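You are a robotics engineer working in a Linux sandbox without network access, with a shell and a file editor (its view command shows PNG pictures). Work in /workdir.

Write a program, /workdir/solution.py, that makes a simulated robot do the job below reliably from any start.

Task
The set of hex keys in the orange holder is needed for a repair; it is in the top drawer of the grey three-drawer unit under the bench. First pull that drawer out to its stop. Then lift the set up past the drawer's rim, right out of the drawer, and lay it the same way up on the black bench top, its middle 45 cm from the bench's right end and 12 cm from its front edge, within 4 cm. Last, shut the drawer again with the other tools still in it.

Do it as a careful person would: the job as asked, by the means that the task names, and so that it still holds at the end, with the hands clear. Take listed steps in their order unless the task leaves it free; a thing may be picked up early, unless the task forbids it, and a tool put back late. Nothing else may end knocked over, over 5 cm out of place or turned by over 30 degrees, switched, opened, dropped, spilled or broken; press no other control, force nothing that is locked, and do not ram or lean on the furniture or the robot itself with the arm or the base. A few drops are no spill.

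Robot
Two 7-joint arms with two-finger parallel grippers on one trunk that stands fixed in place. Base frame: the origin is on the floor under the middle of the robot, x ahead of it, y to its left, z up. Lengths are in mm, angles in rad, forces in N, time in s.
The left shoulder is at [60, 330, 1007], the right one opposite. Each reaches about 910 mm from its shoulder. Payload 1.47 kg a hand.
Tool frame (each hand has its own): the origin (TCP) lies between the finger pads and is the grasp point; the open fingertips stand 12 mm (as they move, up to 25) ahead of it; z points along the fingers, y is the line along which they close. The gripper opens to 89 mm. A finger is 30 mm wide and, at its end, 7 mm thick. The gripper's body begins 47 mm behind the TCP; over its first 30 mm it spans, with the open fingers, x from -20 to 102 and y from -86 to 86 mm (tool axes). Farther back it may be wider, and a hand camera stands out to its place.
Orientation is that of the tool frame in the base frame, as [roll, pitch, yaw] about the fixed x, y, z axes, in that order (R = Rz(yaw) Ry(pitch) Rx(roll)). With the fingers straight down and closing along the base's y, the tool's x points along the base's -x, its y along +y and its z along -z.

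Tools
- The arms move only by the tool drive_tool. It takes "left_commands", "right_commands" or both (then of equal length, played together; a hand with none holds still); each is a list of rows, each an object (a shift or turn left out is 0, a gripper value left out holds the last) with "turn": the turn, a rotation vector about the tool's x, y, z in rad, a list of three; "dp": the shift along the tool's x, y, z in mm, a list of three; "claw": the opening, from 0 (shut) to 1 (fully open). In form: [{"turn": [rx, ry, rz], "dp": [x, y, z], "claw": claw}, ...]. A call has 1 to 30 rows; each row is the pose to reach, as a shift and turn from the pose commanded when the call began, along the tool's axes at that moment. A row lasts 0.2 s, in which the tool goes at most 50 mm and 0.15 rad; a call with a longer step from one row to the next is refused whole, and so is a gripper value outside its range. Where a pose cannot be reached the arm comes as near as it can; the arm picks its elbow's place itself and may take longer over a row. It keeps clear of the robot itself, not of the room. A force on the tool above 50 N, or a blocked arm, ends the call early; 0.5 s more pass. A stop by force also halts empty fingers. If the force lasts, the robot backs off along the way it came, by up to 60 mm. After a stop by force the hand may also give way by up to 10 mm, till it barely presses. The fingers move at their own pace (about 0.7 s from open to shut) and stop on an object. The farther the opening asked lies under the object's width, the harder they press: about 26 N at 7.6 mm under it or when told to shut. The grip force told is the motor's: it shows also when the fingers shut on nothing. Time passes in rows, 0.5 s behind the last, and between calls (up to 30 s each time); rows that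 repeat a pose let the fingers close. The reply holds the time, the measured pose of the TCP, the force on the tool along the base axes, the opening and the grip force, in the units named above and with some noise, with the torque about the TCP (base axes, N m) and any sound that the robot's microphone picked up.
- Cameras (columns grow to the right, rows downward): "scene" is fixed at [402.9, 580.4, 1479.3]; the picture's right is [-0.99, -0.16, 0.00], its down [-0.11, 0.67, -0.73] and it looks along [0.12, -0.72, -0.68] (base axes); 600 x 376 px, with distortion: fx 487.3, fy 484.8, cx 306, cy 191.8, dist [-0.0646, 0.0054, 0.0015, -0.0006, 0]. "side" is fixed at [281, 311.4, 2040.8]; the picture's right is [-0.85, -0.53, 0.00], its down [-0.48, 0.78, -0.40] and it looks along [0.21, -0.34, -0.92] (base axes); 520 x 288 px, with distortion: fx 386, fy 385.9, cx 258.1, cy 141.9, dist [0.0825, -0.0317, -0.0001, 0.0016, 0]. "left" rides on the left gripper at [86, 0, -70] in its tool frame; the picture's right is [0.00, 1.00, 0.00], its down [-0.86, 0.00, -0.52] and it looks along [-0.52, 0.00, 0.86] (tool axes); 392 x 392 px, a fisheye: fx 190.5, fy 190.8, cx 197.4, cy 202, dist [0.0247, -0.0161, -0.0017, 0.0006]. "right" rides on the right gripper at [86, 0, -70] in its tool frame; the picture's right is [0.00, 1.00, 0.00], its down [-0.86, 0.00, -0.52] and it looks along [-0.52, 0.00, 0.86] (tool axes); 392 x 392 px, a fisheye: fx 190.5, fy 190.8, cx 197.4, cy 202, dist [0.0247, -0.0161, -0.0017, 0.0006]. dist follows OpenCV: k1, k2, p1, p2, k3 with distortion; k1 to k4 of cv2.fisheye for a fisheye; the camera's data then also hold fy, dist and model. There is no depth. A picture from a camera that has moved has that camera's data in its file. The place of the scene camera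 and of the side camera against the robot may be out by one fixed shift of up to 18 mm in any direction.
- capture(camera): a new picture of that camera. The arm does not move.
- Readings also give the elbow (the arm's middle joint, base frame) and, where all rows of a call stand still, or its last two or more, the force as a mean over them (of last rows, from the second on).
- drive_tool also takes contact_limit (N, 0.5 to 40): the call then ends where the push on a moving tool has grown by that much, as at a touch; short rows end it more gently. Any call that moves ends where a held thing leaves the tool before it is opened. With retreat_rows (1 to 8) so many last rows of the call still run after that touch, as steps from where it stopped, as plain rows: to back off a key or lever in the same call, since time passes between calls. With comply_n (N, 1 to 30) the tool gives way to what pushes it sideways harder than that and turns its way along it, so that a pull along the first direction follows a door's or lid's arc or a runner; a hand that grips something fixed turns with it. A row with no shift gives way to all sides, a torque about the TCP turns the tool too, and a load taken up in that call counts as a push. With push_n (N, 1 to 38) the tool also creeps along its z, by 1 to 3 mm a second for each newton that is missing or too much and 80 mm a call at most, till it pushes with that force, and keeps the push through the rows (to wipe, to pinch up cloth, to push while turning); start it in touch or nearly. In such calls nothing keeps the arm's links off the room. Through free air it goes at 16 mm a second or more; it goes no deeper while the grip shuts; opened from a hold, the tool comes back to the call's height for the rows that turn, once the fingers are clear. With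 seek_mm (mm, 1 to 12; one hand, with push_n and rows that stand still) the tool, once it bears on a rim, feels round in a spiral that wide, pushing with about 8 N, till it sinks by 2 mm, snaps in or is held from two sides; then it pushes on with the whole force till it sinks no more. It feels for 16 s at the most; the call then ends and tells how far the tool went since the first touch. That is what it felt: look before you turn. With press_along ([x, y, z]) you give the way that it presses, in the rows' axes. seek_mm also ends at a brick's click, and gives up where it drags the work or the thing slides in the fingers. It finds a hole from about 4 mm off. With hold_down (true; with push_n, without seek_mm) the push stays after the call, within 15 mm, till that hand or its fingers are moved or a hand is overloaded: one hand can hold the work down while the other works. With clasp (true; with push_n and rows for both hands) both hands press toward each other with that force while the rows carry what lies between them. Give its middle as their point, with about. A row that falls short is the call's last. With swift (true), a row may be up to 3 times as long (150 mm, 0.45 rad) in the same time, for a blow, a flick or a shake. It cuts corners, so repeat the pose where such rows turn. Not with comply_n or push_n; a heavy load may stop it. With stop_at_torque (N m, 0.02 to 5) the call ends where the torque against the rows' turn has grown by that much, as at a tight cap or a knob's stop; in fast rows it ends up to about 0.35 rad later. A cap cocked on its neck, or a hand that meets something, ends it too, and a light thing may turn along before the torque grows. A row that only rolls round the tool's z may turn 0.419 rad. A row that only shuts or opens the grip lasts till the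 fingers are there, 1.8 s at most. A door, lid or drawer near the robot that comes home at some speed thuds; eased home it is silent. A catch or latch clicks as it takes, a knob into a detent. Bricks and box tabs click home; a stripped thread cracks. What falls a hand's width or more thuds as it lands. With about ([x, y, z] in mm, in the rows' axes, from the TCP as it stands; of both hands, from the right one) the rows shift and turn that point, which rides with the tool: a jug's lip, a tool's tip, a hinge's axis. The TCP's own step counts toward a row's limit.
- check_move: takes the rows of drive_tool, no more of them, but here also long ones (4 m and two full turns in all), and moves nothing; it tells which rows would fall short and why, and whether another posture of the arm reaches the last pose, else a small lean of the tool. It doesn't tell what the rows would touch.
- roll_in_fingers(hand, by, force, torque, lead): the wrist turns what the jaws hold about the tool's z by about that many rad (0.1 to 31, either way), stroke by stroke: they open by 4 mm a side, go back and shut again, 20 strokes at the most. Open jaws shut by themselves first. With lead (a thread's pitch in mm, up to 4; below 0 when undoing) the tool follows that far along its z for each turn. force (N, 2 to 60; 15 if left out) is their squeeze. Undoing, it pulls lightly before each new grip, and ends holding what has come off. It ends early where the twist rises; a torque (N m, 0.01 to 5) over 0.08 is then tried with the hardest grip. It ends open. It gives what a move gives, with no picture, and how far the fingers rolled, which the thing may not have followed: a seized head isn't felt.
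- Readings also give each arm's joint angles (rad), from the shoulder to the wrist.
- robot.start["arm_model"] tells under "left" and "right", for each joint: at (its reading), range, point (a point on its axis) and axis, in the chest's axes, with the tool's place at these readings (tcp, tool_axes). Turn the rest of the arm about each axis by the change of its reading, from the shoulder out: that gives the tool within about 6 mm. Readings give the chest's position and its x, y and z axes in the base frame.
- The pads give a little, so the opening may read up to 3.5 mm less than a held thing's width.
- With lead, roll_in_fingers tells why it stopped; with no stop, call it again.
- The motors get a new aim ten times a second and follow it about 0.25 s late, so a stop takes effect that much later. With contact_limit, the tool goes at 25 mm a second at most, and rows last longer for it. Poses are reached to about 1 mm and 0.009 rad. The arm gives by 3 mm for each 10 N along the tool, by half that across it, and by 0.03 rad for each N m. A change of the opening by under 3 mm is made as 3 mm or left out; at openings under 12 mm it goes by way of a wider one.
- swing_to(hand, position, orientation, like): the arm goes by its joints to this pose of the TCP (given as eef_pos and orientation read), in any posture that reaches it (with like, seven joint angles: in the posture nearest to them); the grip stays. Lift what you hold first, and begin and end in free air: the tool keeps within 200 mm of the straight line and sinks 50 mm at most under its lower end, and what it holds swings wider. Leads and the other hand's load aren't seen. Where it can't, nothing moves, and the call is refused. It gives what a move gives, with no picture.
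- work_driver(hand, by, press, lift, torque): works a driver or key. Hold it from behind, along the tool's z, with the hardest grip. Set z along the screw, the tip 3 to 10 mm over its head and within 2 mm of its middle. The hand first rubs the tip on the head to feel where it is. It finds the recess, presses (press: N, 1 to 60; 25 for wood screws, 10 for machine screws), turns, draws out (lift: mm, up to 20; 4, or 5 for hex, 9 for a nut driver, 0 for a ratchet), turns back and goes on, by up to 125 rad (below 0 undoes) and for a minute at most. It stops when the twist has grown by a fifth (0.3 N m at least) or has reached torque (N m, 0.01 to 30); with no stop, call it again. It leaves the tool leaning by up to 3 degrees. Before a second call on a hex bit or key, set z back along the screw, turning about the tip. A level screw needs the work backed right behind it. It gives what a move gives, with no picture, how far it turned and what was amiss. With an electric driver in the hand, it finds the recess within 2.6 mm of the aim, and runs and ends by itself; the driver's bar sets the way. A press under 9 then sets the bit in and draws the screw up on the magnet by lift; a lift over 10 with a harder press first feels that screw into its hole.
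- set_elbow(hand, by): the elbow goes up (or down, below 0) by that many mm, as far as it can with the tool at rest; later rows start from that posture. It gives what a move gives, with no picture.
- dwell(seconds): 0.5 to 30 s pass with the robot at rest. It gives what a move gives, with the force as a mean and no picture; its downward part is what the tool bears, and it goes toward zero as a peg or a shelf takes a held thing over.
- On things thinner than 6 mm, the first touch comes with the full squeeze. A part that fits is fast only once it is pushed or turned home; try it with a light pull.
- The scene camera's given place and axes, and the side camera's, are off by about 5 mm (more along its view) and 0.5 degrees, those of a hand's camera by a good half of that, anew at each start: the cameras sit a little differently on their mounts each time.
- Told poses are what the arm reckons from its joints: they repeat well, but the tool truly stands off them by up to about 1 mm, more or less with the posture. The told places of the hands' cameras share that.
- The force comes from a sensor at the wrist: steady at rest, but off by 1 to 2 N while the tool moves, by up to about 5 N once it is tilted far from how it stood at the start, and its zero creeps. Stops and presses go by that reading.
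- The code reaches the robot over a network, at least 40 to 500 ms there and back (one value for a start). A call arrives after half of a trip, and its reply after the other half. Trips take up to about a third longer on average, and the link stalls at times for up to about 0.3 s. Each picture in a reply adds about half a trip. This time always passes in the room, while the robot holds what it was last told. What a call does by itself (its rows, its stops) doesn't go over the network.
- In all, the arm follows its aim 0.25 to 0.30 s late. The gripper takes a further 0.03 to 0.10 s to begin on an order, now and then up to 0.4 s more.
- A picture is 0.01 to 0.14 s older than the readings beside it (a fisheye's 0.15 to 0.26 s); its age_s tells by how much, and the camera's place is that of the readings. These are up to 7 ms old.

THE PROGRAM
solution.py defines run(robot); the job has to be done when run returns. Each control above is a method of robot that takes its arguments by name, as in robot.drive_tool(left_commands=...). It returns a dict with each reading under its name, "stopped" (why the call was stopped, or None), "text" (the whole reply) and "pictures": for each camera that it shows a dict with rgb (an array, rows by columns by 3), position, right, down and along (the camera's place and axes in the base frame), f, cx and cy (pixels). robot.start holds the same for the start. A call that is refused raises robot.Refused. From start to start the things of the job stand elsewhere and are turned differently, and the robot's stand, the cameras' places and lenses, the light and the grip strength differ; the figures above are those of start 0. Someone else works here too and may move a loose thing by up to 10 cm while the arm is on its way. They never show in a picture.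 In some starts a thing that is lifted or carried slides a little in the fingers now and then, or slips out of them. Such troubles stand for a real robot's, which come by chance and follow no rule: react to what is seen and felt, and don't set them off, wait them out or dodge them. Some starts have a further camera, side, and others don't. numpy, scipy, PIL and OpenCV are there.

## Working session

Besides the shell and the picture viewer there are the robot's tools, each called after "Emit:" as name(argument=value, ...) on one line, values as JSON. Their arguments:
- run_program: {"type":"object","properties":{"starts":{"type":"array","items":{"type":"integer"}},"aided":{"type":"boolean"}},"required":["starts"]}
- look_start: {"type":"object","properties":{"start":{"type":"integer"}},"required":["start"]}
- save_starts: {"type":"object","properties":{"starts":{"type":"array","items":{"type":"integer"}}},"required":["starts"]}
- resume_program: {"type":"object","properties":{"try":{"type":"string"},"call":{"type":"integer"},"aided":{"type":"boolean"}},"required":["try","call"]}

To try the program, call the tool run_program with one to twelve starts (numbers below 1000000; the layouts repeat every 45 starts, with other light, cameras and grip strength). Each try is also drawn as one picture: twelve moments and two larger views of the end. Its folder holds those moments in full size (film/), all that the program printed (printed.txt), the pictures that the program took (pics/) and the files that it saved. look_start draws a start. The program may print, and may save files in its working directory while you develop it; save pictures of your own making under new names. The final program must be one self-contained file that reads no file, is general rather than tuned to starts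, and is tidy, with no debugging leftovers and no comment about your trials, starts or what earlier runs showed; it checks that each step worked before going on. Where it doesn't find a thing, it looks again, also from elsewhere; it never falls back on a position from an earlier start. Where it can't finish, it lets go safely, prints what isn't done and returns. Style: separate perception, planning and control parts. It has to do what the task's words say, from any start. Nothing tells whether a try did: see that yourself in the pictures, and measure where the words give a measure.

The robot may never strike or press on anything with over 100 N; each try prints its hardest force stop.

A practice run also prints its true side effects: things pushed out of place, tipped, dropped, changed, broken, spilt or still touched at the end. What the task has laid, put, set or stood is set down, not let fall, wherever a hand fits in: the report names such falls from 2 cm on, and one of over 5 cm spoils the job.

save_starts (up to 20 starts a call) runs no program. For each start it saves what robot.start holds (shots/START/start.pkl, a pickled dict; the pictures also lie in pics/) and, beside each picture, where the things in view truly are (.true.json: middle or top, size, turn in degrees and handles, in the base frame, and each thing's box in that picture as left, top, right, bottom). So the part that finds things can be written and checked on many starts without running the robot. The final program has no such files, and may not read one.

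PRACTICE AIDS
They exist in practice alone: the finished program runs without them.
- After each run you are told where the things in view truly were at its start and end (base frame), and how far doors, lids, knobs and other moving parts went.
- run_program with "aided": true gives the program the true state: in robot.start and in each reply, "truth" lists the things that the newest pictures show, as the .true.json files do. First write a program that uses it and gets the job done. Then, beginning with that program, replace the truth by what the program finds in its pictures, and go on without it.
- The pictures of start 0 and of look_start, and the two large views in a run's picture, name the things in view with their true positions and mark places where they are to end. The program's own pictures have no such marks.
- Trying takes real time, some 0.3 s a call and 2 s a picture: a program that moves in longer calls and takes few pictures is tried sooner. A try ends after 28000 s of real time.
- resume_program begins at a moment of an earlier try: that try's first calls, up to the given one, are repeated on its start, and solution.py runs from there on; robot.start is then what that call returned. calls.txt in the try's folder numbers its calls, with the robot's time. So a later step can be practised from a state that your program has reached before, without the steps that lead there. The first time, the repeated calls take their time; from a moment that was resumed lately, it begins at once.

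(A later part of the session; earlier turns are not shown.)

```bash
cd /workdir && cat parts/d_task.py
```

```text
# ----------------------------------------------------------------------------------------------
# Planning: the tool paths of the job's steps
# ----------------------------------------------------------------------------------------------

NUDGE_OPENING = 40.0
CARRY_HEIGHT = 36.0
HOVER = 70.0
TIPPING_ANGLE = np.radians(50.0)

# Until the bench is measured, the arms keep out of everything ahead that is lower than this box.
UNKNOWN_ROOM = [(np.zeros(3), 0.0, (200, -1500, 0), (1500, 1500, BENCH_HEIGHT + 120))]


def bench_boxes(bench):
    """Boxes round the bench's top, its rail, its leg and the things that stand at its back."""
    parts = (((0, -5, -BENCH_SLAB), (800, 2400, 0)), ((30, -5, -112), (800, 2400, -BENCH_SLAB)),
             ((30, -5, -BENCH_HEIGHT), (115, 100, -BENCH_SLAB)),
             ((190, -5, 0), (800, 2400, 100)), ((370, -5, 0), (800, 2400, 290)))
    return [(bench.corner, bench.yaw, *box) for box in parts]


def unit_boxes(drawer):
    """Boxes round the unit's body and its lower drawers."""
    (front, right, low), (back, left, top) = PANEL
    radius, half = BAR_WIDTH / 2, BAR_LENGTH / 2
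    parts = (((front, right - 5, UNIT_FOOT), (550, left + 5, low)),
             ((back, right - 5, low), (550, left + 5, top + 30)),
             ((-radius, -half, UNIT_FOOT), (front, half, BAR_LEVELS[1] + radius)))
    return [(drawer.handle, drawer.yaw, *box) for box in parts]


def drawer_boxes(drawer):
    """Boxes round the drawer's handle, its front, and its tray's floor and walls."""
    (front, right, low), (back, left, rim) = TRAY
    radius, half = BAR_WIDTH / 2, BAR_LENGTH / 2
    parts = (((-radius, -half, -radius), (front, half, radius)),
             PANEL,
             ((front, right, low), (back, left, TRAY_FLOOR)),
             ((front, right, low), (front + TRAY_WALL + 2, left, rim)),
             ((front, right, low), (back, right + TRAY_WALL, rim)),
             ((front, left - TRAY_WALL, low), (back, left, rim)))
    return [(drawer.origin, drawer.yaw, *box) for box in parts]


def room_boxes(bench, drawer, keys=None):
    boxes = bench_boxes(bench) + unit_boxes(drawer) + drawer_boxes(drawer)
    if keys and bench.bears(keys):
        boxes.append((keys.middle, keys.yaw, -keys.size / 2, keys.size / 2))
    return boxes


def tool_clearance(boxes, balls, poses):
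    """The least gap between the tool and the boxes on the straight ways through the poses."""
    return Boxes(boxes).clearance(posed(balls, *straight_poses([poses])), balls[:, 3]).min()


def crowding(drawer, balls, pose):
    """A cost for how near the balls, at this tool pose, come to the other tools in the drawer."""
    if not drawer.tools:
        return 0.0
    radii = np.full(len(drawer.tools), 9.0)
    return max(6 - ball_gap(posed(balls, *pose), balls[:, 3], np.array(drawer.tools), radii), 0) / 3


def parking_options(side):
    """Poses with the hand high up beside its shoulder."""
    place = np.array([260.0, 560.0 if side == "left" else -560.0, 1120.0])
    return [Option([(place, tool_axes(-UP, heading(roll)))], FULL_OPENING)
            for roll in np.arange(8) * np.pi / 4]


def look_options(room, eyes, target):
    """Poses that aim the hand's camera at the target from one of the eyes, the first by choice."""
    camera = tool_axes(CAMERA_VIEW, np.array([-1.0, 0.0, 0.0]))
    balls, options = tool_balls(FULL_OPENING), []
    for (rank, eye), roll in itertools.product(enumerate(eyes), np.arange(8) * np.pi / 4):
        view = unit(target - eye)
        axes = turn(view, roll) @ tool_axes(view, np.cross(view, heading(1.0))) @ camera.T
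        pose = eye - axes @ CAMERA_PLACE, axes
        if tool_clearance(room, balls, [pose]) > 35:
            options.append(Option([pose], FULL_OPENING, float(rank)))
    return options


def room_looks():
    """Pairs of (eyes, target) that scan the floor round the robot from high up."""
    for bearing in np.radians([0, 35, -35]):
        target = 700 * heading(bearing) + 450 * UP
        yield [([reach * heading(bearing + aside) + 1170 * UP for reach in (400, 330, 470)], target)
               for aside in (0.35, -0.35)]


def bench_looks(bench):
    """(eyes, target) for the bench top's corner and for its front edge before the goal."""
    for inward, aside in ((30, 130), (-60, 420)):
        eyes = [bench.at(inward - back, aside + more, 340)
                for back, more in ((0, 0), (0, 120), (100, 0), (100, 150))]
        yield eyes, bench.at(20, 0.6 * aside, 0)


def handle_looks(drawer):
    """(eyes, target) for the handle from ever other sides."""
    for rise, aside in ((52, 0), (20, 0), (70, 70), (35, -70), (85, 0), (35, 70)):
        eyes = [drawer.at(0, aside + more, 0) - distance * leaning(drawer.inward, 90 - rise)
                for distance, more in ((200, 0), (200, 60), (200, -60), (260, 0))]
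        yield eyes, drawer.origin


def set_looks(bench, drawer, bench_first):
    """(eyes, target) for the places where the set can lie, from ever other sides."""
    for aside, depth in ((0, 210), (110, 330), (-110, 160)):
        eyes = [bench.at(inward, GOAL_FROM_END + aside, 240) for inward in (40, -30, -100)]
        looks = [(eyes, bench.goal)]
        if drawer.out > TRAVEL / 2:
            eyes = [drawer.at(x, y + aside, 270) for x, y in ((230, 0), (230, 90), (230, -90))]
            looks.append((eyes, drawer.at(depth, 0, TRAY_FLOOR)))
        yield from looks if bench_first else looks[::-1]


def side_look(drawer, keys):
    """(eyes, target) for either long side of the set."""
    eyes = [keys.middle - distance * leaning(heading(keys.yaw + np.radians(aside)), 40)
            for distance in (170, 220) for aside in (90, -90, 65, -65, 115, -115)]
    return [eye for eye in eyes if drawer.shows(eye, keys.corners).mean() > 0.7], keys.middle


def drawer_holds(drawer):
    """Where to pinch the drawer's handle, front or side walls: (TCP, axes, thickness, cost)."""
    (front, _, _), (back, _, top) = PANEL
    _, (_, side, rim) = TRAY
    for roll in (1, -1):
        for tilt, aside in itertools.product((35, 45, 55, 65), (-30, 0, 30)):
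            axes = tool_axes(leaning(drawer.inward, tilt), roll * drawer.left)
            yield (drawer.at(0, aside, 0) - 6 * axes[:, 2], axes, BAR_WIDTH,
                   abs(tilt - 55) / 25 + abs(aside) / 100)
        for aside in (-130, -65, 0, 65, 130):
            yield (drawer.at((front + back) / 2, aside, top + 10),
                   tool_axes(-UP, roll * drawer.left), back - front, 0.5 + abs(aside) / 400)
        for depth, sign in itertools.product((110, 200), (1, -1)):
            yield (drawer.at(depth, sign * (side - TRAY_WALL / 2), rim + 9),
                   tool_axes(-UP, roll * drawer.inward), TRAY_WALL, 1.2)


def slide_options(bench, drawer, out):
    """Ways to slide the drawer until it is this far out: before the hold, at it, moved, let go."""
    shift, options = (drawer.out - out) * drawer.inward, []
    for place, axes, thickness, cost in drawer_holds(drawer):
        opening, back = thickness + 22, -45 * axes[:, 2]
        poses = [(p, axes) for p in (place + back, place, place + shift, place + shift + back)]
        balls = tool_balls(opening)
        if (tool_clearance(bench_boxes(bench), balls, poses) > 20
                and tool_clearance(unit_boxes(drawer), balls, poses) > 8):
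            options.append(Option(poses, opening, cost, thickness))
    return options


def hidden_share(drawer, keys, poses):
    """The most that the drawer's walls hide of the set from the camera at these tool poses."""
    return max(1 - drawer.shows(place + axes @ CAMERA_PLACE, keys.corners).mean()
               for place, axes in poses)


@dataclass
class Carry(Option):
    """A way to move the set to a site.

    The tool points down, tilted (degrees) towards the heading lean, which is along the set, and
    grips that far along from its middle. On the way it turns about the vertical by swivel. With a
    tip of 1 or -1 it stands the set on its right or left edge, to settle on its next face.
    """
    tilt: float = 0.0
    along: float = 0.0
    lean: float = 0.0
    swivel: float = 0.0
    tip: int = 0
    site: np.ndarray = None

    @property
    def last_opening(self):
        return self.thickness + 7 if self.tip else self.opening

    def grasp(self, foot, lean, tip=0):
        """The tool's pose with its fingers beside a set that stands there, or is tipped there."""
        forward = heading(lean)
        axes = tool_axes(leaning(forward, self.tilt), leaning(forward, self.tilt + 90))
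        sine, cosine = np.sin(np.radians(self.tilt)), np.cos(np.radians(self.tilt))
        height = (17 if self.tip else 6) + fingertip_reach(self.thickness) * cosine + 15 * sine
        place = (self.along - 13 * sine) * forward + height * UP
        edge = tip * self.thickness / 2 * np.cross(forward, UP)
        tipping = turn(forward, tip * TIPPING_ANGLE)
        return foot + edge + tipping @ (place - edge), tipping @ axes

    def laid_out(self, bench, keys):
        """With key poses: over the set, at it, three on the way, over the site, at it, two off."""
        foot, site, end = keys.foot, self.site, self.lean + self.swivel
        if site[2] - foot[2] > 100:
            way = [foot + 130 * UP, bench.at(-235, GOAL_FROM_END - 20, -30),
                   bench.at(-110, GOAL_FROM_END, CARRY_HEIGHT)]
        else:
            way = [foot + share * (site - foot) + 50 * UP for share in (0, 0.6, 1)]
        lean = self.lean + fold(keys.yaw - self.lean)
        poses = [self.grasp(place, lean + share * (end - lean))
                 for place, share in zip([foot + HOVER * UP, foot, *way], (0, 0, 0, 0.3, 0.8))]
        aside = 30 * self.tip * np.cross(heading(end), UP)
        poses += [self.grasp(site + offset, end, self.tip)
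                  for offset in (CARRY_HEIGHT * UP, 0, aside, aside + HOVER * UP)]
        return replace(self, poses=poses)

    def load(self):
        """Balls that cover the held set, in tool axes."""
        place, axes = self.grasp(np.zeros(3), 0.0)
        middles = np.outer(np.linspace(-0.4, 0.4, 5), [SET_SIZE[0], 0, 0]) + SET_SIZE[2] / 2 * UP
        return np.c_[(middles - place) @ axes, np.full(5, SET_SIZE[1] / 2 + 2)]

    def room_to_take(self, room):
        return min(tool_clearance(room, tool_balls(self.opening), self.poses[:2]),
                   tool_clearance(room, tool_balls(self.thickness), self.poses[1:3]))

    def can_bring(self, room, loaded, emptied):
        return (tool_clearance(room, emptied, self.poses[6:]) > 2
                and tool_clearance(room, loaded, self.poses[2:6]) > 8)


def grips(bench, drawer, keys, tips):
    """The ways to take the set, as carries without a way. tips: about the set's own long axis."""
    room, width = room_boxes(bench, drawer), keys.size[1]
    for tip, way, tilt, along in itertools.product(tips, (1, -1), (0, 20, 35, 45, 55),
                                                   (0, -22, 22)):
        grip = Carry([], width + 18, 0.0, width, tilt, along, keys.yaw + np.arccos(way),
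                     tip=way * tip, site=keys.foot).laid_out(bench, keys)
        gap, hidden = grip.room_to_take(room), hidden_share(drawer, keys, grip.poses[:2])
        if gap >= 2 and hidden <= 0.3 and not (tip and tilt > 35):
            yield replace(grip, cost=tilt / 50 + abs(along) / 20 + max(6 - gap, 0) / 4 + 4 * hidden
                          + crowding(drawer, tool_balls(grip.opening), grip.poses[1]))


def carry_options(bench, drawer, keys, sites, tips=(0,)):
    """Ways to take the set and lay it at one of the sites: (place, the tool's heading, cost)."""
    room, options = room_boxes(bench, drawer), []
    for grip in grips(bench, drawer, keys, tips):
        loaded = np.vstack([tool_balls(grip.thickness), grip.load()])
        emptied = tool_balls(grip.last_opening)
        for (site, goal, cost), turns in itertools.product(sites, (-1, 0)):
            swivel = (goal - grip.lean) % (2 * np.pi) + turns * 2 * np.pi
            if abs(swivel) >= 4.0:
                continue
            option = replace(grip, site=site, swivel=swivel).laid_out(bench, keys)
            if option.can_bring(room, loaded, emptied):
                option.cost += cost + abs(swivel) / 4
                option.cost += sum(crowding(drawer, loaded, pose) for pose in option.poses[6:8])
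                options.append(option)
    return options


def delivery_options(bench, drawer, keys):
    """Ways to lay the set at the goal or, to spare a long reach, a little short of it."""
    short = bench.goal - 12 * unit(bench.goal * [1, 1, 0])
    sites = [(place, bench.yaw + angle, cost) for place, cost in ((bench.goal, 0.0), (short, 1.5))
             for angle in np.radians(np.arange(-75, 76, 25))]
    return carry_options(bench, drawer, keys, sites)


def righting_options(bench, drawer, keys, model):
    """Ways to roll a tumbled set a quarter turn towards lying the same way up as the model."""
    tips = [tip for tip in (1, -1) if keys.rolls_from(model, tip) < keys.rolls_from(model)]
    places = [drawer.at(x, y, TRAY_FLOOR) for x in (160, 250) for y in (-50, 50)]
    sites = [(place, drawer.yaw + angle, 0.0) for angle in np.radians(np.arange(0, 360, 30))
             for place in ([bench.goal] if bench.bears(keys) else places)]
    options = carry_options(bench, drawer, keys, sites, tips)
    return sorted(options, key=lambda option: option.cost)[:300]


def clear_of_walls(drawer, place):
    """The point of the drawer's floor nearest to this one where the hand has room all round."""
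    x, y, _ = base_to_local(drawer.origin, drawer.yaw, place)
    return drawer.at(np.clip(x, 160, 300), np.clip(y, -70, 70), TRAY_FLOOR)


def nudge_options(bench, drawer, keys):
    """Ways to draw the set off the drawer's walls under the fingertips: over, on, moved, off it."""
    room, site, options = room_boxes(bench, drawer), clear_of_walls(drawer, keys.foot), []
    if np.linalg.norm(site - keys.foot) < 12:
        return []
    top = (keys.size[2] + fingertip_reach(NUDGE_OPENING)) * UP
    places = (keys.foot + HOVER * UP, keys.foot, site, site + HOVER * UP)
    for angle in np.radians([90, -90, 65, -65, 115, -115]):
        poses = [(place + top, tool_axes(-UP, heading(keys.yaw + angle))) for place in places]
        if tool_clearance(room, tool_balls(NUDGE_OPENING), poses) > -3:
            cost = 3 * abs(np.cos(angle)) + 20 * hidden_share(drawer, keys, poses[:1])
            options.append(Option(poses, NUDGE_OPENING, cost))
    return options


def restings(drawer, place, roll):
    """Ways for the set to lie in the drawer about this place."""
    foot = clear_of_walls(drawer, place)
    return [KeySet(foot, drawer.yaw + angle, roll) for angle in np.radians(np.arange(0, 180, 30))]
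```

```bash
cd /workdir && cat parts/e_control.py parts/f_job.py
```

```text
# ----------------------------------------------------------------------------------------------
# Control: the robot's calls
# ----------------------------------------------------------------------------------------------

ROW_TIME, ROWS_PER_CALL = 0.2, 30


def row_to(base, place, axes):
    """The row that takes the tool from the base pose to this one."""
    return {"dp": ((place - base[0]) @ base[1]).tolist(),
            "turn": Rotation.from_matrix(base[1].T @ axes).as_rotvec().tolist()}


class Hand:
    """One arm with its gripper and camera."""

    def __init__(self, rig, side):
        self.rig, self.side, self.arm = rig, side, Arm(rig.robot.start, side)
        self.parked = False

    def _read(self, name):
        return np.array(self.rig.reply[f"{self.side}_{name}"], float)

    @property
    def pose(self):
        axes = Rotation.from_euler("xyz", self._read("orientation")).as_matrix()
        return self._read("eef_pos"), axes

    @property
    def posture(self):
        return self._read("joint angles")

    @property
    def opening(self):
        return float(self._read("opening"))

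    @property
    def is_gripping(self):
        return self._read("gripper_force") > 5

    def holds(self, thickness):
        return self.is_gripping and abs(self.opening - thickness + 1) < 4.5

    def _drive(self, rows, **options):
        return self.rig.call("drive_tool", **{f"{self.side}_commands": rows}, **options)

    def set_opening(self, width):
        if abs(width - self.opening) > 3:
            self._drive([{"claw": min(width / FULL_OPENING, 1.0)}])

    def grip(self, thickness):
        """Shut the fingers in steps, to meet the thing softly. True if it is this thick."""
        widths = [thickness + more for more in (14, 9, 4, 0)] + [0.0]
        self._drive([{"claw": width / FULL_OPENING} for width in widths])
        return self.holds(thickness)

    def move(self, *poses, speed=120.0, touch=None):
        """Go straight through the poses. True if it got there, False if something stopped it.

        touch: the growth of force (N) that is to stop it.
        """
        (places,), (axes,) = straight_poses([[self.pose, *poses]], speed * ROW_TIME, 0.1)
        way, options = list(zip(places, axes)), {"contact_limit": touch} if touch else {}
        for i in range(0, len(way) - 1, ROWS_PER_CALL):
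            rows = [row_to(way[i], *pose) for pose in way[i + 1:i + 1 + ROWS_PER_CALL]]
            if self._drive(rows, **options):
                return False
        return True

    def shift(self, offset, **options):
        place, axes = self.pose
        return self.move((place + offset, axes), **options)

    def reach_into(self, pose, touch):
        """Feel forward to a pose. True if it got there, or within the last 8 mm before it."""
        start = self.pose[0]
        if self.move(pose, touch=touch):
            return True
        close = np.linalg.norm(self.pose[0] - pose[0]) < 8
        self.shift(3 * unit(start - pose[0]))
        return close

    def lower_onto(self, pose):
        """Feel down towards the pose, and a little past it. True if it came to bear."""
        place, axes = pose
        return not (self.move((place + 14 * UP, axes), touch=4)
                    and self.move((place - 20 * UP, axes), speed=8, touch=4))

    def wipe(self, offset, push):
        """Keep a push (N) along the fingers while the tool shifts; 150 mm at the most."""
        pose = self.pose
        shares = np.clip(np.linspace(-0.3, 1, ROWS_PER_CALL), 0, 1)
        self._drive([row_to(pose, pose[0] + share * offset, pose[1]) for share in shares],
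                    push_n=push)

    def can_reach(self, poses):
        """The robot's own word on straight moves through the poses."""
        (places,), (axes,) = straight_poses([[self.pose, *poses]], 120.0, 0.6)
        rows = [row_to(self.pose, *pose) for pose in zip(places[1:], axes[1:])]
        verdict = self.rig.robot.check_move(**{f"{self.side}_commands": rows})
        return "fall short" not in verdict["text"]

    def swing(self, posture):
        """Go straight by the joints, in hops short enough to keep to that line. True if it did."""
        for hop in between(self.posture, posture, 0.8)[1:]:
            place, axes = self.arm.pose(hop)
            orientation = Rotation.from_matrix(axes).as_euler("xyz")
            if self.rig.call("swing_to", hand=self.side, position=place.tolist(),
                             orientation=orientation.tolist(), like=hop.tolist()):
                return False
        return True

    def view(self):
        self.rig.call("dwell", seconds=0.5)
        return self.view_of(self.rig.robot.capture(camera=self.side)["pictures"][self.side])

    def view_of(self, picture):
        return View(picture, self.arm.balls(self.posture, tool_balls(self.opening)))


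class Rig:
    """Both arms. One works at a time, while the other is parked."""

    def __init__(self, robot):
        self.robot, self.reply = robot, robot.start
        self.rng = np.random.default_rng(0)
        self.hands = [Hand(self, side) for side in SIDES]
        self.parking = {}
        self.bumps = 0

    def call(self, name, **arguments):
        """Make a call and keep its readings. True if it was stopped early."""
        self.reply = getattr(self.robot, name)(**arguments)
        return self.reply["stopped"] is not None

    def other(self, hand):
        return self.hands[1 - self.hands.index(hand)]

    def space(self, hand, room, opening, other_posture=None):
        other = self.other(hand)
        posture = other.posture if other_posture is None else other_posture
        balls = other.arm.balls(posture, coarse_tool_balls(FULL_OPENING))
        return Space(hand.arm, room, balls, opening)

    def parking_posture(self, hand, room):
        if hand not in self.parking:
            space = self.space(hand, room, FULL_OPENING)
            strokes = find_strokes(space, hand.posture, parking_options(hand.side), self.rng)
            self.parking[hand] = strokes[0].posture if strokes else hand.posture
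        return self.parking[hand]

    def travel(self, hand, room, posture):
        """Take a clear way to the posture. False if there is none, or if it proved barred."""
        if self.bumps > 1:
            raise Failure("something unseen is in the arms' way")
        path = find_path(self.space(hand, room, hand.opening), hand.posture, posture, self.rng)
        if path is None:
            return False
        hand.parked = False
        try:
            arrived = all(hand.swing(waypoint) for waypoint in path[1:])
        except self.robot.Refused:
            return False
        self.bumps += not arrived
        return arrived

    def park(self, hand, room):
        if not hand.parked:
            if not any(self.travel(hand, room, self.parking_posture(hand, room)) for _ in range(4)):
                raise Failure(f"the {hand.side} arm has no clear way out")
            hand.parked = True

    def choices(self, options, room, seeds=12, chance=0.0):
        """(hand, stroke) for the options that an arm can carry out, the best first.

        chance: how much random cost to add, so that a second attempt differs from the first.
        """
        options = [replace(o, cost=o.cost + chance * self.rng.random()) for o in options]
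        choices, opening = [], max((option.opening for option in options), default=0.0)
        for hand in self.hands:
            space = self.space(hand, room, opening, self.parking_posture(self.other(hand), room))
            for stroke in find_strokes(space, hand.posture, options, self.rng, seeds=seeds):
                choices.append((hand, replace(stroke, cost=stroke.cost + 1.5 * hand.parked)))
        return sorted(choices, key=lambda choice: choice[1].cost)

    def begin(self, choices, room, stroke_room=None):
        """Bring a hand to the first pose of the best choice that works: (hand, option) or None."""
        for hand, stroke in choices[:6]:
            option = stroke.option
            self.park(self.other(hand), room)
            hand.set_opening(min(hand.opening, option.opening))
            if not self.travel(hand, room, stroke.posture):
                continue
            hand.set_opening(option.opening)
            if len(option.poses) == 1 or self.can_do(hand, option, stroke_room or room):
                return hand, option
        return None

    def can_do(self, hand, option, room):
        space = self.space(hand, room, option.opening)
        return stays_clear(space, hand.posture, option.poses) and hand.can_reach(option.poses)

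    def views(self, room, looks):
        """A view for each (eyes, target) that a hand can reach, taken when it is asked for."""
        for eyes, target in looks:
            begun = self.begin(self.choices(look_options(room, eyes, target), room), room)
            if begun:
                yield begun[0].view()


# ----------------------------------------------------------------------------------------------
# The job
# ----------------------------------------------------------------------------------------------

WELL_PLACED, PLACED = 26.0, 36.0
SHUT_WITHIN, OPEN_WITHIN = 12.0, 25.0


class Job:
    """The job's steps, and what is known of the bench, the drawer and the set."""

    def __init__(self, robot):
        self.rig = Rig(robot)
        self.bench = self.drawer = self.keys = None
        self.as_found, self.handled = None, False

    @property
    def room(self):
        return room_boxes(self.bench, self.drawer, self.keys) if self.bench else UNKNOWN_ROOM

    # The furniture

    def survey(self):
        """Find the bench and the top drawer's handle."""
        pictures = self.rig.robot.start["pictures"]
        at_start = [hand.view_of(pictures[hand.side]) for hand in self.rig.hands]
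        scans = (list(self.rig.views(UNKNOWN_ROOM, looks)) for looks in room_looks())
        for views in itertools.chain([at_start], scans):
            spotted = spot_drawer_unit(views) if views else None
            self.bench = spotted and self.survey_bench(spotted)
            if self.bench:
                self.drawer = replace(spotted, yaw=self.bench.yaw)
                handle = self.sight_handle()
                if handle is not None:
                    self.drawer.handle = handle
                    return
                self.park()
        raise Failure("the drawer unit under the bench was not found")

    def survey_bench(self, drawer):
        """The bench, if there is one with its front edge over this drawer."""
        guess = bench_over(drawer)
        views = list(self.rig.views(UNKNOWN_ROOM + bench_boxes(guess), bench_looks(guess)))
        bench = measure_bench(views, guess) if len(views) > 1 else None
        return bench if bench and -30 < bench.inward_of_edge(drawer.handle) < 80 else None

    def sight_handle(self):
        """Where the handle is now, as soon as two views agree on it; None if none do."""
        earlier = []
        for view in self.rig.views(self.room, handle_looks(self.drawer)):
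            for other in earlier:
                handle = find_handle([other, view], self.drawer)
                if handle is not None:
                    return handle
            earlier.append(view)
        return None

    # The drawer

    def look_at_drawer(self):
        """Measure anew where the drawer stands."""
        handle = self.sight_handle()
        if handle is not None:
            out = (self.drawer.handle - handle) @ self.drawer.inward
            self.drawer = Drawer(handle + out * self.drawer.inward, self.drawer.yaw, out)

    def go_to_drawer(self, outs, chance):
        """Bring a hand to a hold from which it can slide the drawer to the first it can of outs."""
        for out in outs:
            inner = room_boxes(self.bench, replace(self.drawer, out=min(out, self.drawer.out)))
            options = slide_options(self.bench, self.drawer, out)
            begun = self.rig.begin(self.rig.choices(options, inner, 24, chance), self.room, inner)
            if begun:
                return *begun, out
        raise Failure("no arm can slide the drawer on from where it stands")

    def slide_held_drawer(self, hand, out, force):
        """Slide the drawer to out; to one of its ends, ease it on to the stop. True at a stop."""
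        drawer, start, taken_at = self.drawer, self.drawer.out, hand.pose[0]
        legs = [(out, 25)]
        if not 0 < out < TRAVEL:
            way = 1 if out > 0 else -1
            legs = [(goal, speed) for goal, speed in ((out - 40 * way, 25), (out + 25 * way, 10))
                    if (goal - start) * way > 0]
        for goal, speed in legs:
            free = hand.shift((drawer.out - goal) * drawer.inward, speed=speed, touch=force)
            drawer.out = start + (taken_at - hand.pose[0]) @ drawer.inward
            if not free:
                return True
        return False

    def slide_drawer(self, end, stages, tolerance):
        """Slide the drawer to its stop at one end, taking a new hold at the stages if need be."""
        setbacks = 0
        while setbacks < 4:
            now = self.drawer.out
            ahead = [out for out in stages if (out - now) * np.sign(end - now) > 25]
            hand, hold, out = self.go_to_drawer([end, *ahead], chance=setbacks)
            held = hand.reach_into(hold.poses[1], touch=6) and hand.grip(hold.thickness)
            stopped = held and self.slide_held_drawer(hand, out, min(16 + 4 * setbacks, 28))
            held = held and hand.holds(hold.thickness)
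            hand.set_opening(hold.opening)
            hand.shift(hold.poses[3][0] - hold.poses[2][0])
            if held and stopped and abs(self.drawer.out - end) < tolerance + 5:
                return
            if not held or stopped or out == end:
                setbacks += 1
                self.look_at_drawer()
        raise Failure("the drawer does not get to its stop")

    def open_drawer(self):
        self.slide_drawer(TRAVEL + 5, (340, 200, 180, 165), OPEN_WITHIN)

    def shut_drawer(self):
        for _ in range(2):
            self.slide_drawer(-5, (180, 200, 340), SHUT_WITHIN)
            self.look_at_drawer()
            if self.drawer.out < SHUT_WITHIN:
                return
        raise Failure("the drawer does not stay shut")

    # The set

    def note_set(self, view):
        self.keys = find_set(view, self.bench, self.drawer)
        if self.keys and not self.handled:
            self.as_found = self.keys
        if self.keys and not self.drawer.tools and not self.bench.bears(self.keys):
            self.drawer.tools = find_other_tools(view, self.drawer, self.keys)

    def locate_set(self, bench_first, first_looks=()):
        looks = [*first_looks, *set_looks(self.bench, self.drawer, bench_first)]
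        for view in self.rig.views(self.room, looks):
            self.note_set(view)
            if self.keys:
                return
        raise Failure("the set is to be seen neither in the drawer nor on the bench")

    def see_set(self, hand):
        """Note where this hand's camera sees the set now. True if that is where it was."""
        before = self.keys
        self.note_set(hand.view())
        return before is not None and before.is_near(self.keys, 14, 12)

    def set_is_placed(self, within):
        return (not self.keys.rolls_from(self.as_found)
                and np.linalg.norm(self.keys.foot - self.bench.goal) < within)

    def onward(self, keys, chance=0.0):
        """Ways to deliver a set that lies like this or, if it has tumbled, to right it."""
        if keys.rolls_from(self.as_found):
            options = righting_options(self.bench, self.drawer, keys, self.as_found)
        else:
            options = delivery_options(self.bench, self.drawer, keys)
        return self.rig.choices(options, self.room, chance=chance)

    def regrips(self, chance):
        """Ways to lay the set down where it was found, turned so that an arm can take it on."""
        sites = []
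        for rest in restings(self.drawer, self.as_found.foot, self.keys.roll):
            if not rest.is_near(self.keys, 15, 15) and (onward := self.onward(rest)):
                sites += [(rest.foot, rest.yaw + k * np.pi, 2 * onward[0][1].cost) for k in (0, 1)]
        options = carry_options(self.bench, self.drawer, self.keys, sites)
        return self.rig.choices(options, self.room, chance=chance)

    def moves_for_set(self, chance):
        """Lists of choices, by preference: onward, to a better lie, off the drawer's wall."""
        yield self.onward(self.keys, chance)
        if not self.bench.bears(self.keys):
            yield self.regrips(chance)
            nudges = nudge_options(self.bench, self.drawer, self.keys)
            yield self.rig.choices(nudges, self.room, chance=chance)

    def nudge_set(self, hand, nudge):
        """Rest the fingertips on the set and draw it along."""
        planned_for = self.keys
        if not self.see_set(hand):
            return
        (_, axes), (on, _), (moved, _), _ = nudge.poses
        on = on + self.keys.foot - planned_for.foot
        if hand.lower_onto((on, axes)) and abs(hand.pose[0][2] - on[2]) < 12:
            hand.wipe((moved - on) * [1, 1, 0], push=6)
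        hand.shift(HOVER * UP)
        self.see_set(hand)

    def take_set(self, hand, carry):
        """Look from above, lower the hand round the set, look again and grip.

        Gives the carry as fitted to what was seen, or None with the hand back above the set.
        """
        if not self.see_set(hand):
            return None
        carry = carry.laid_out(self.bench, self.keys)
        if carry.room_to_take(room_boxes(self.bench, self.drawer)) < 0:
            return None
        hand.move(carry.poses[0])
        if (hand.reach_into(carry.poses[1], touch=5) and self.see_set(hand)
                and hand.grip(carry.thickness)):
            return carry
        hand.set_opening(carry.opening)
        hand.move(carry.poses[0])
        self.see_set(hand)
        return None

    def bring_set(self, hand, carry):
        """Carry the set to its site and set it down; take it back if the way proves barred."""
        self.keys, self.handled = None, True
        over, taken, *way, rest, aside, _ = carry.poses
        passed = list(itertools.takewhile(lambda pose: hand.move(pose), way))
        if len(passed) < len(way) and hand.holds(carry.thickness):
            rest = aside = taken
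            hand.move(*passed[::-1], over, touch=10)
        if hand.holds(carry.thickness):
            hand.lower_onto(rest)
        hand.set_opening(carry.last_opening)
        if carry.tip:
            hand.shift(aside[0] - rest[0], speed=15, touch=6)
        hand.shift(HOVER * UP)
        hand.set_opening(carry.opening)
        self.see_set(hand)

    def advance_set(self, chance):
        """Make the best move there is for the set. The hand that did, or None if there is none."""
        if self.keys.rolls_from(self.as_found):
            self.locate_set(self.bench.bears(self.keys), [side_look(self.drawer, self.keys)])
        for choices in self.moves_for_set(chance):
            if begun := self.rig.begin(choices, self.room):
                hand, move = begun
                if not isinstance(move, Carry):
                    self.nudge_set(hand, move)
                elif carry := self.take_set(hand, move):
                    self.bring_set(hand, carry)
                return hand
        return None

    def move_set(self):
        """Look for the set and move it, until it is seen lying at the goal as it was found."""
        self.locate_set(bench_first=False)
        idle = 0
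        for attempt in range(16):
            if self.set_is_placed(PLACED if idle else WELL_PLACED) or idle > 2:
                break
            hand = self.advance_set(chance=max(attempt - 1, 0) / 2)
            idle = 0 if hand else idle + 1
            if hand and not self.keys:
                self.locate_set(bench_first=self.bench.inward_of_edge(hand.pose[0]) > 0)
        if not self.set_is_placed(PLACED):
            raise Failure("no arm gets the set to its place")

    # The end

    def park(self):
        for hand in sorted(self.rig.hands, key=lambda hand: not hand.parked):
            self.rig.park(hand, self.room)

    def let_go(self):
        """Set down what is carried, open the fingers, and get the arms clear where they can."""
        for hand in self.rig.hands:
            with contextlib.suppress(Failure, self.rig.robot.Refused):
                if any(hand.holds(width) for width in SET_SIZE[1:]):
                    hand.shift(-400 * UP, touch=4)
                if hand.is_gripping:
                    hand.set_opening(hand.opening + 20)
                    hand.shift(-45 * hand.pose[1][:, 2], touch=8)
                self.rig.park(hand, self.room)


def run(robot):
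    job = Job(robot)
    steps = (("finding the bench and the drawer", job.survey),
             ("pulling the drawer out", job.open_drawer),
             ("laying the set on the bench", job.move_set),
             ("shutting the drawer", job.shut_drawer),
             ("making sure of how the set lies", job.move_set),
             ("getting the hands clear", job.park))
    for index, (_, step) in enumerate(steps):
        try:
            step()
        except (Failure, robot.Refused) as reason:
            job.let_go()
            print(f"Stopped: {reason}. Not done: {', '.join(name for name, _ in steps[index:])}.")
            return
    print("Done: the set lies on the bench and the drawer is shut.")
```

```bash
cd /workdir && cat parts/x_log.py parts/x_drop.py lg.sh sm.py res.py ed.py
```

```text
# ---- development only: logging
import pickle
np.set_printoptions(precision=1, suppress=True, linewidth=200)
_log = open('log.txt', 'w'); TRUTH = {}; _views = []
def log(*a): print(*a, file=_log, flush=True)
class Spy:
    def __init__(s, robot):
        s._r = robot; s.start = robot.start; s.Refused = robot.Refused; s.n = 0
        for t in robot.start.get('truth', []): TRUTH[t['name']] = t
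    def __getattr__(s, name):
        def f(**k):
            s.n += 1
            try: r = getattr(s._r, name)(**k)
            except s.Refused as e:
                log(s.n, name, 'REFUSED', e); raise
            for t in r.get('truth', []) or []: TRUTH[t['name']] = t
            side = k.get('hand') or k.get('camera') or ('left' if 'left_commands' in k else 'right' if 'right_commands' in k else None)
            if name == 'check_move': log(s.n, name, side, r['text'][:300])
            elif name == 'capture': log(s.n, name, side)
            elif name != 'dwell':
                rows = k.get(side + '_commands')
                what = f"dev {np.abs(np.array(r[side + '_joint angles']) - k['like']).max():.2f}" if name == 'swing_to' else f"{len(rows)} {({a: np.round(b, 2).tolist() for a, b in rows[-1].items()})} {k.get('contact_limit', '')}"
                log(s.n, r['time'], name, side, what, 'p', r[side + '_eef_pos'], 'F', r[side + '_contact_force'], 'T', r[side + '_ft_torque'], 'o', r[side + '_opening'], r[side + '_gripper_force'], (r['stopped'] or '')[:110],
                    [l for l in r['text'].split('\n') if not l.startswith(('left', 'right', 'chest', 'time')) and 'stopped' not in l and 'stops so far' not in l] or '')
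            return r
        return f
_view_of = Hand.view_of
def view_of(s, picture):
    balls = s.arm.balls(s.posture, tool_balls(s.opening))
    _views.append(dict(picture=picture, balls=balls, n=s.rig.robot.n, truth=dict(TRUTH), pose=s.pose, opening=s.opening))
    v = _view_of(s, picture); v.index = len(_views) - 1
    return v
Hand.view_of = view_of
_calls = []
def spy(name):
    f = globals()[name]
    def g(views, *a, **k):
        r = f(views, *a, **k); vs = views if isinstance(views, list) else [views]
        _calls.append((name, [v.index for v in vs], [{k: y for k, y in vars(x).items() if k != 'tools'} if hasattr(x, '__dict__') else x for x in a])); log('  >>', name, [v.index for v in vs], r, *([{k: v for k, v in TRUTH.get('hex key set', {}).items() if k in ('centre', 'yaw', 'tilt')}] if name == 'find_set' else [])); return r
    globals()[name] = g
def spy_method(cls, name, show=False):
    f = getattr(cls, name)
    def g(s, *a, **k):
        log('==', name, *[f'tilt {x.tilt} along {x.along} tip {x.tip} swivel {np.degrees(x.swivel):.0f} cost {x.cost:.1f} site {x.site}' for x in a if isinstance(x, Carry)], 'out', s.drawer and round(s.drawer.out, 1))
        _trail.append(name)
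        return f(s, *a, **k)
    setattr(cls, name, g)
_trail = []
_run = run
def run(robot):
    for name in ('spot_drawer_unit', 'measure_bench', 'find_handle', 'find_set'): spy(name)
    for name in ('survey_bench', 'go_to_drawer', 'look_at_drawer', 'locate_set', 'regrips', 'nudge_set', 'take_set', 'bring_set'): spy_method(Job, name)
    try: _run(Spy(robot))
    finally:
        pickle.dump((_views, _calls), open('views.pkl', 'wb')); print(' '.join(''.join(w[0] for w in n.split('_')) for n in _trail))

_b0 = Job.bring_set; _state = {'drops': 0, 'wrong': 0}
def _bring(s, hand, carry):
    if carry.site[2] < 700 or _state['drops'] >= 1: return _b0(s, hand, carry)
    _state['drops'] += 1
    rng = np.random.default_rng(int(abs(s.bench.corner.sum()) * 1000))
    _state['wrong'] = rng.random() < 0.4
    s.keys, s.handled = None, True
    P, R = straight_poses([carry.poses[2:6]], 12.0, 0.05); P, R = P[0], R[0]
    x = np.array([s.bench.inward_of_edge(p) for p in P]); want = rng.uniform(-260, -20)
    i = max(int(np.argmin(np.abs(x - want))), 8); angle = rng.choice([-1, 1]) * rng.uniform(0.25, 0.75)
    def rolled(k):
        forward = unit(np.cross(R[k][:, 1], UP)); return P[k], turn(forward, angle) @ R[k]
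    hand.move(carry.poses[2]); hand.move(*[(P[k], R[k]) for k in range(2, i - 4, 3)], (P[i - 4], R[i - 4])); hand.move(rolled(i - 4))
    base = hand.pose
    hand._drive([dict(row_to(base, *rolled(k)), claw=0.6) for k in (i - 2, i, i + 2)])
    log('== DROPPED at', round(x[i]), 'angle', round(np.degrees(angle)), 'wrong', _state['wrong'])
    hand.move((P[i + 2], R[i + 2])); hand.shift(HOVER * UP); s.see_set(hand)
Job.bring_set = _bring
_r0 = righting_options
def righting_options(bench, drawer, keys, model):
    if _state['wrong'] and keys.roll % 2:
        _state['wrong'] = 0; return _r0(bench, drawer, keys, replace(model, roll=2))
    return _r0(bench, drawer, keys, model)
#!/bin/sh
grep -v "swing_to\|capture" runs/$1/log.txt | sed -e "s/'turn': \[-\?0.0, -\?0.0, -\?0.0\]//; s/np.float64//; s/array//g; s/the force on the tool changed by as much as was asked.*/TOUCH/" | cut -c1-${2:-210}
import sys,glob,re
for d in sorted(glob.glob(f'runs/{sys.argv[1]}_start*')):
    L=open(d+'/log.txt').read().splitlines(); out=[]; on=False; F=0
    for l in L:
        m=re.search(r' F \[([^\]]*)\]',l)
        if m: F=max(F,sum(float(x)**2 for x in m[1].split(','))**.5)
        if 'DROPPED' in l: on=True; out.append(l[3:])
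        if 'held thing left' in l and 'claw' not in l: on=True; out.append('SLIP')
        if not on: continue
        if 'find_set' in l:
            r=re.search(r'roll=(-?\d)',l); t=re.search(r"'tilt': (\d+)",l); z=re.search(r"'centre': \[[^,]*,[^,]*, (\d+)",l)
            out.append(f"{r[1] if r else 'x'}/{t[1] if t else '?'}"+('' if not z or int(z[1]) in(551,555,814) else f'z{z[1]}'))
        elif l.startswith('== bring_set'): out.append('ROLL' if 'tip 0' not in l else 'CARRY')
        elif l.startswith('== take_set'): out.append('take')
        elif l.startswith(('== regrips','== nudge')): out.append(l.split()[1])
        elif 'REFUSED' in l: out.append('REFUSED')
    print(d[5:],'F%.0f'%F,' '.join(out))
import sys,glob,pickle,re,numpy as np
for d in sorted(glob.glob(f'runs/{sys.argv[1]}_*')):
    L=open(d+'/log.txt').read(); 
    F=[np.linalg.norm(eval(m)) for m in re.findall(r' F (\[[^\]]*\])',L)]
    dev=[float(x) for x in re.findall(r'dev ([\d.]+)',L)]
    stops=[l[:200] for l in L.split('\n') if ('stopped' in l and 'changed by as much' not in l) or 'REFUSED' in l or 'fall short' in l]
    first=re.search(r">> find_set.*(\{.*\})",L)
    print(d[5:],'Fmax %.0f dev %.2f'%(max(F),max(dev)),'none',L.count('] None'),re.findall(r'== bring_set (tilt.*cost [\d.]+)',L),first and first.group(1))
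    for s in stops: print('     ',s[:60],'...',s[-90:])
def sub(path, old, new):
    path='/workdir/parts/'+path
    s=open(path).read(); assert s.count(old)==1,(path,old,s.count(old)); open(path,'w').write(s.replace(old,new))
def between(path, first, last, new):
    path='/workdir/parts/'+path
    s=open(path).read(); i=s.index(first); j=s.index(last,i) if last else len(s); open(path,'w').write(s[:i]+new+s[j:])
```

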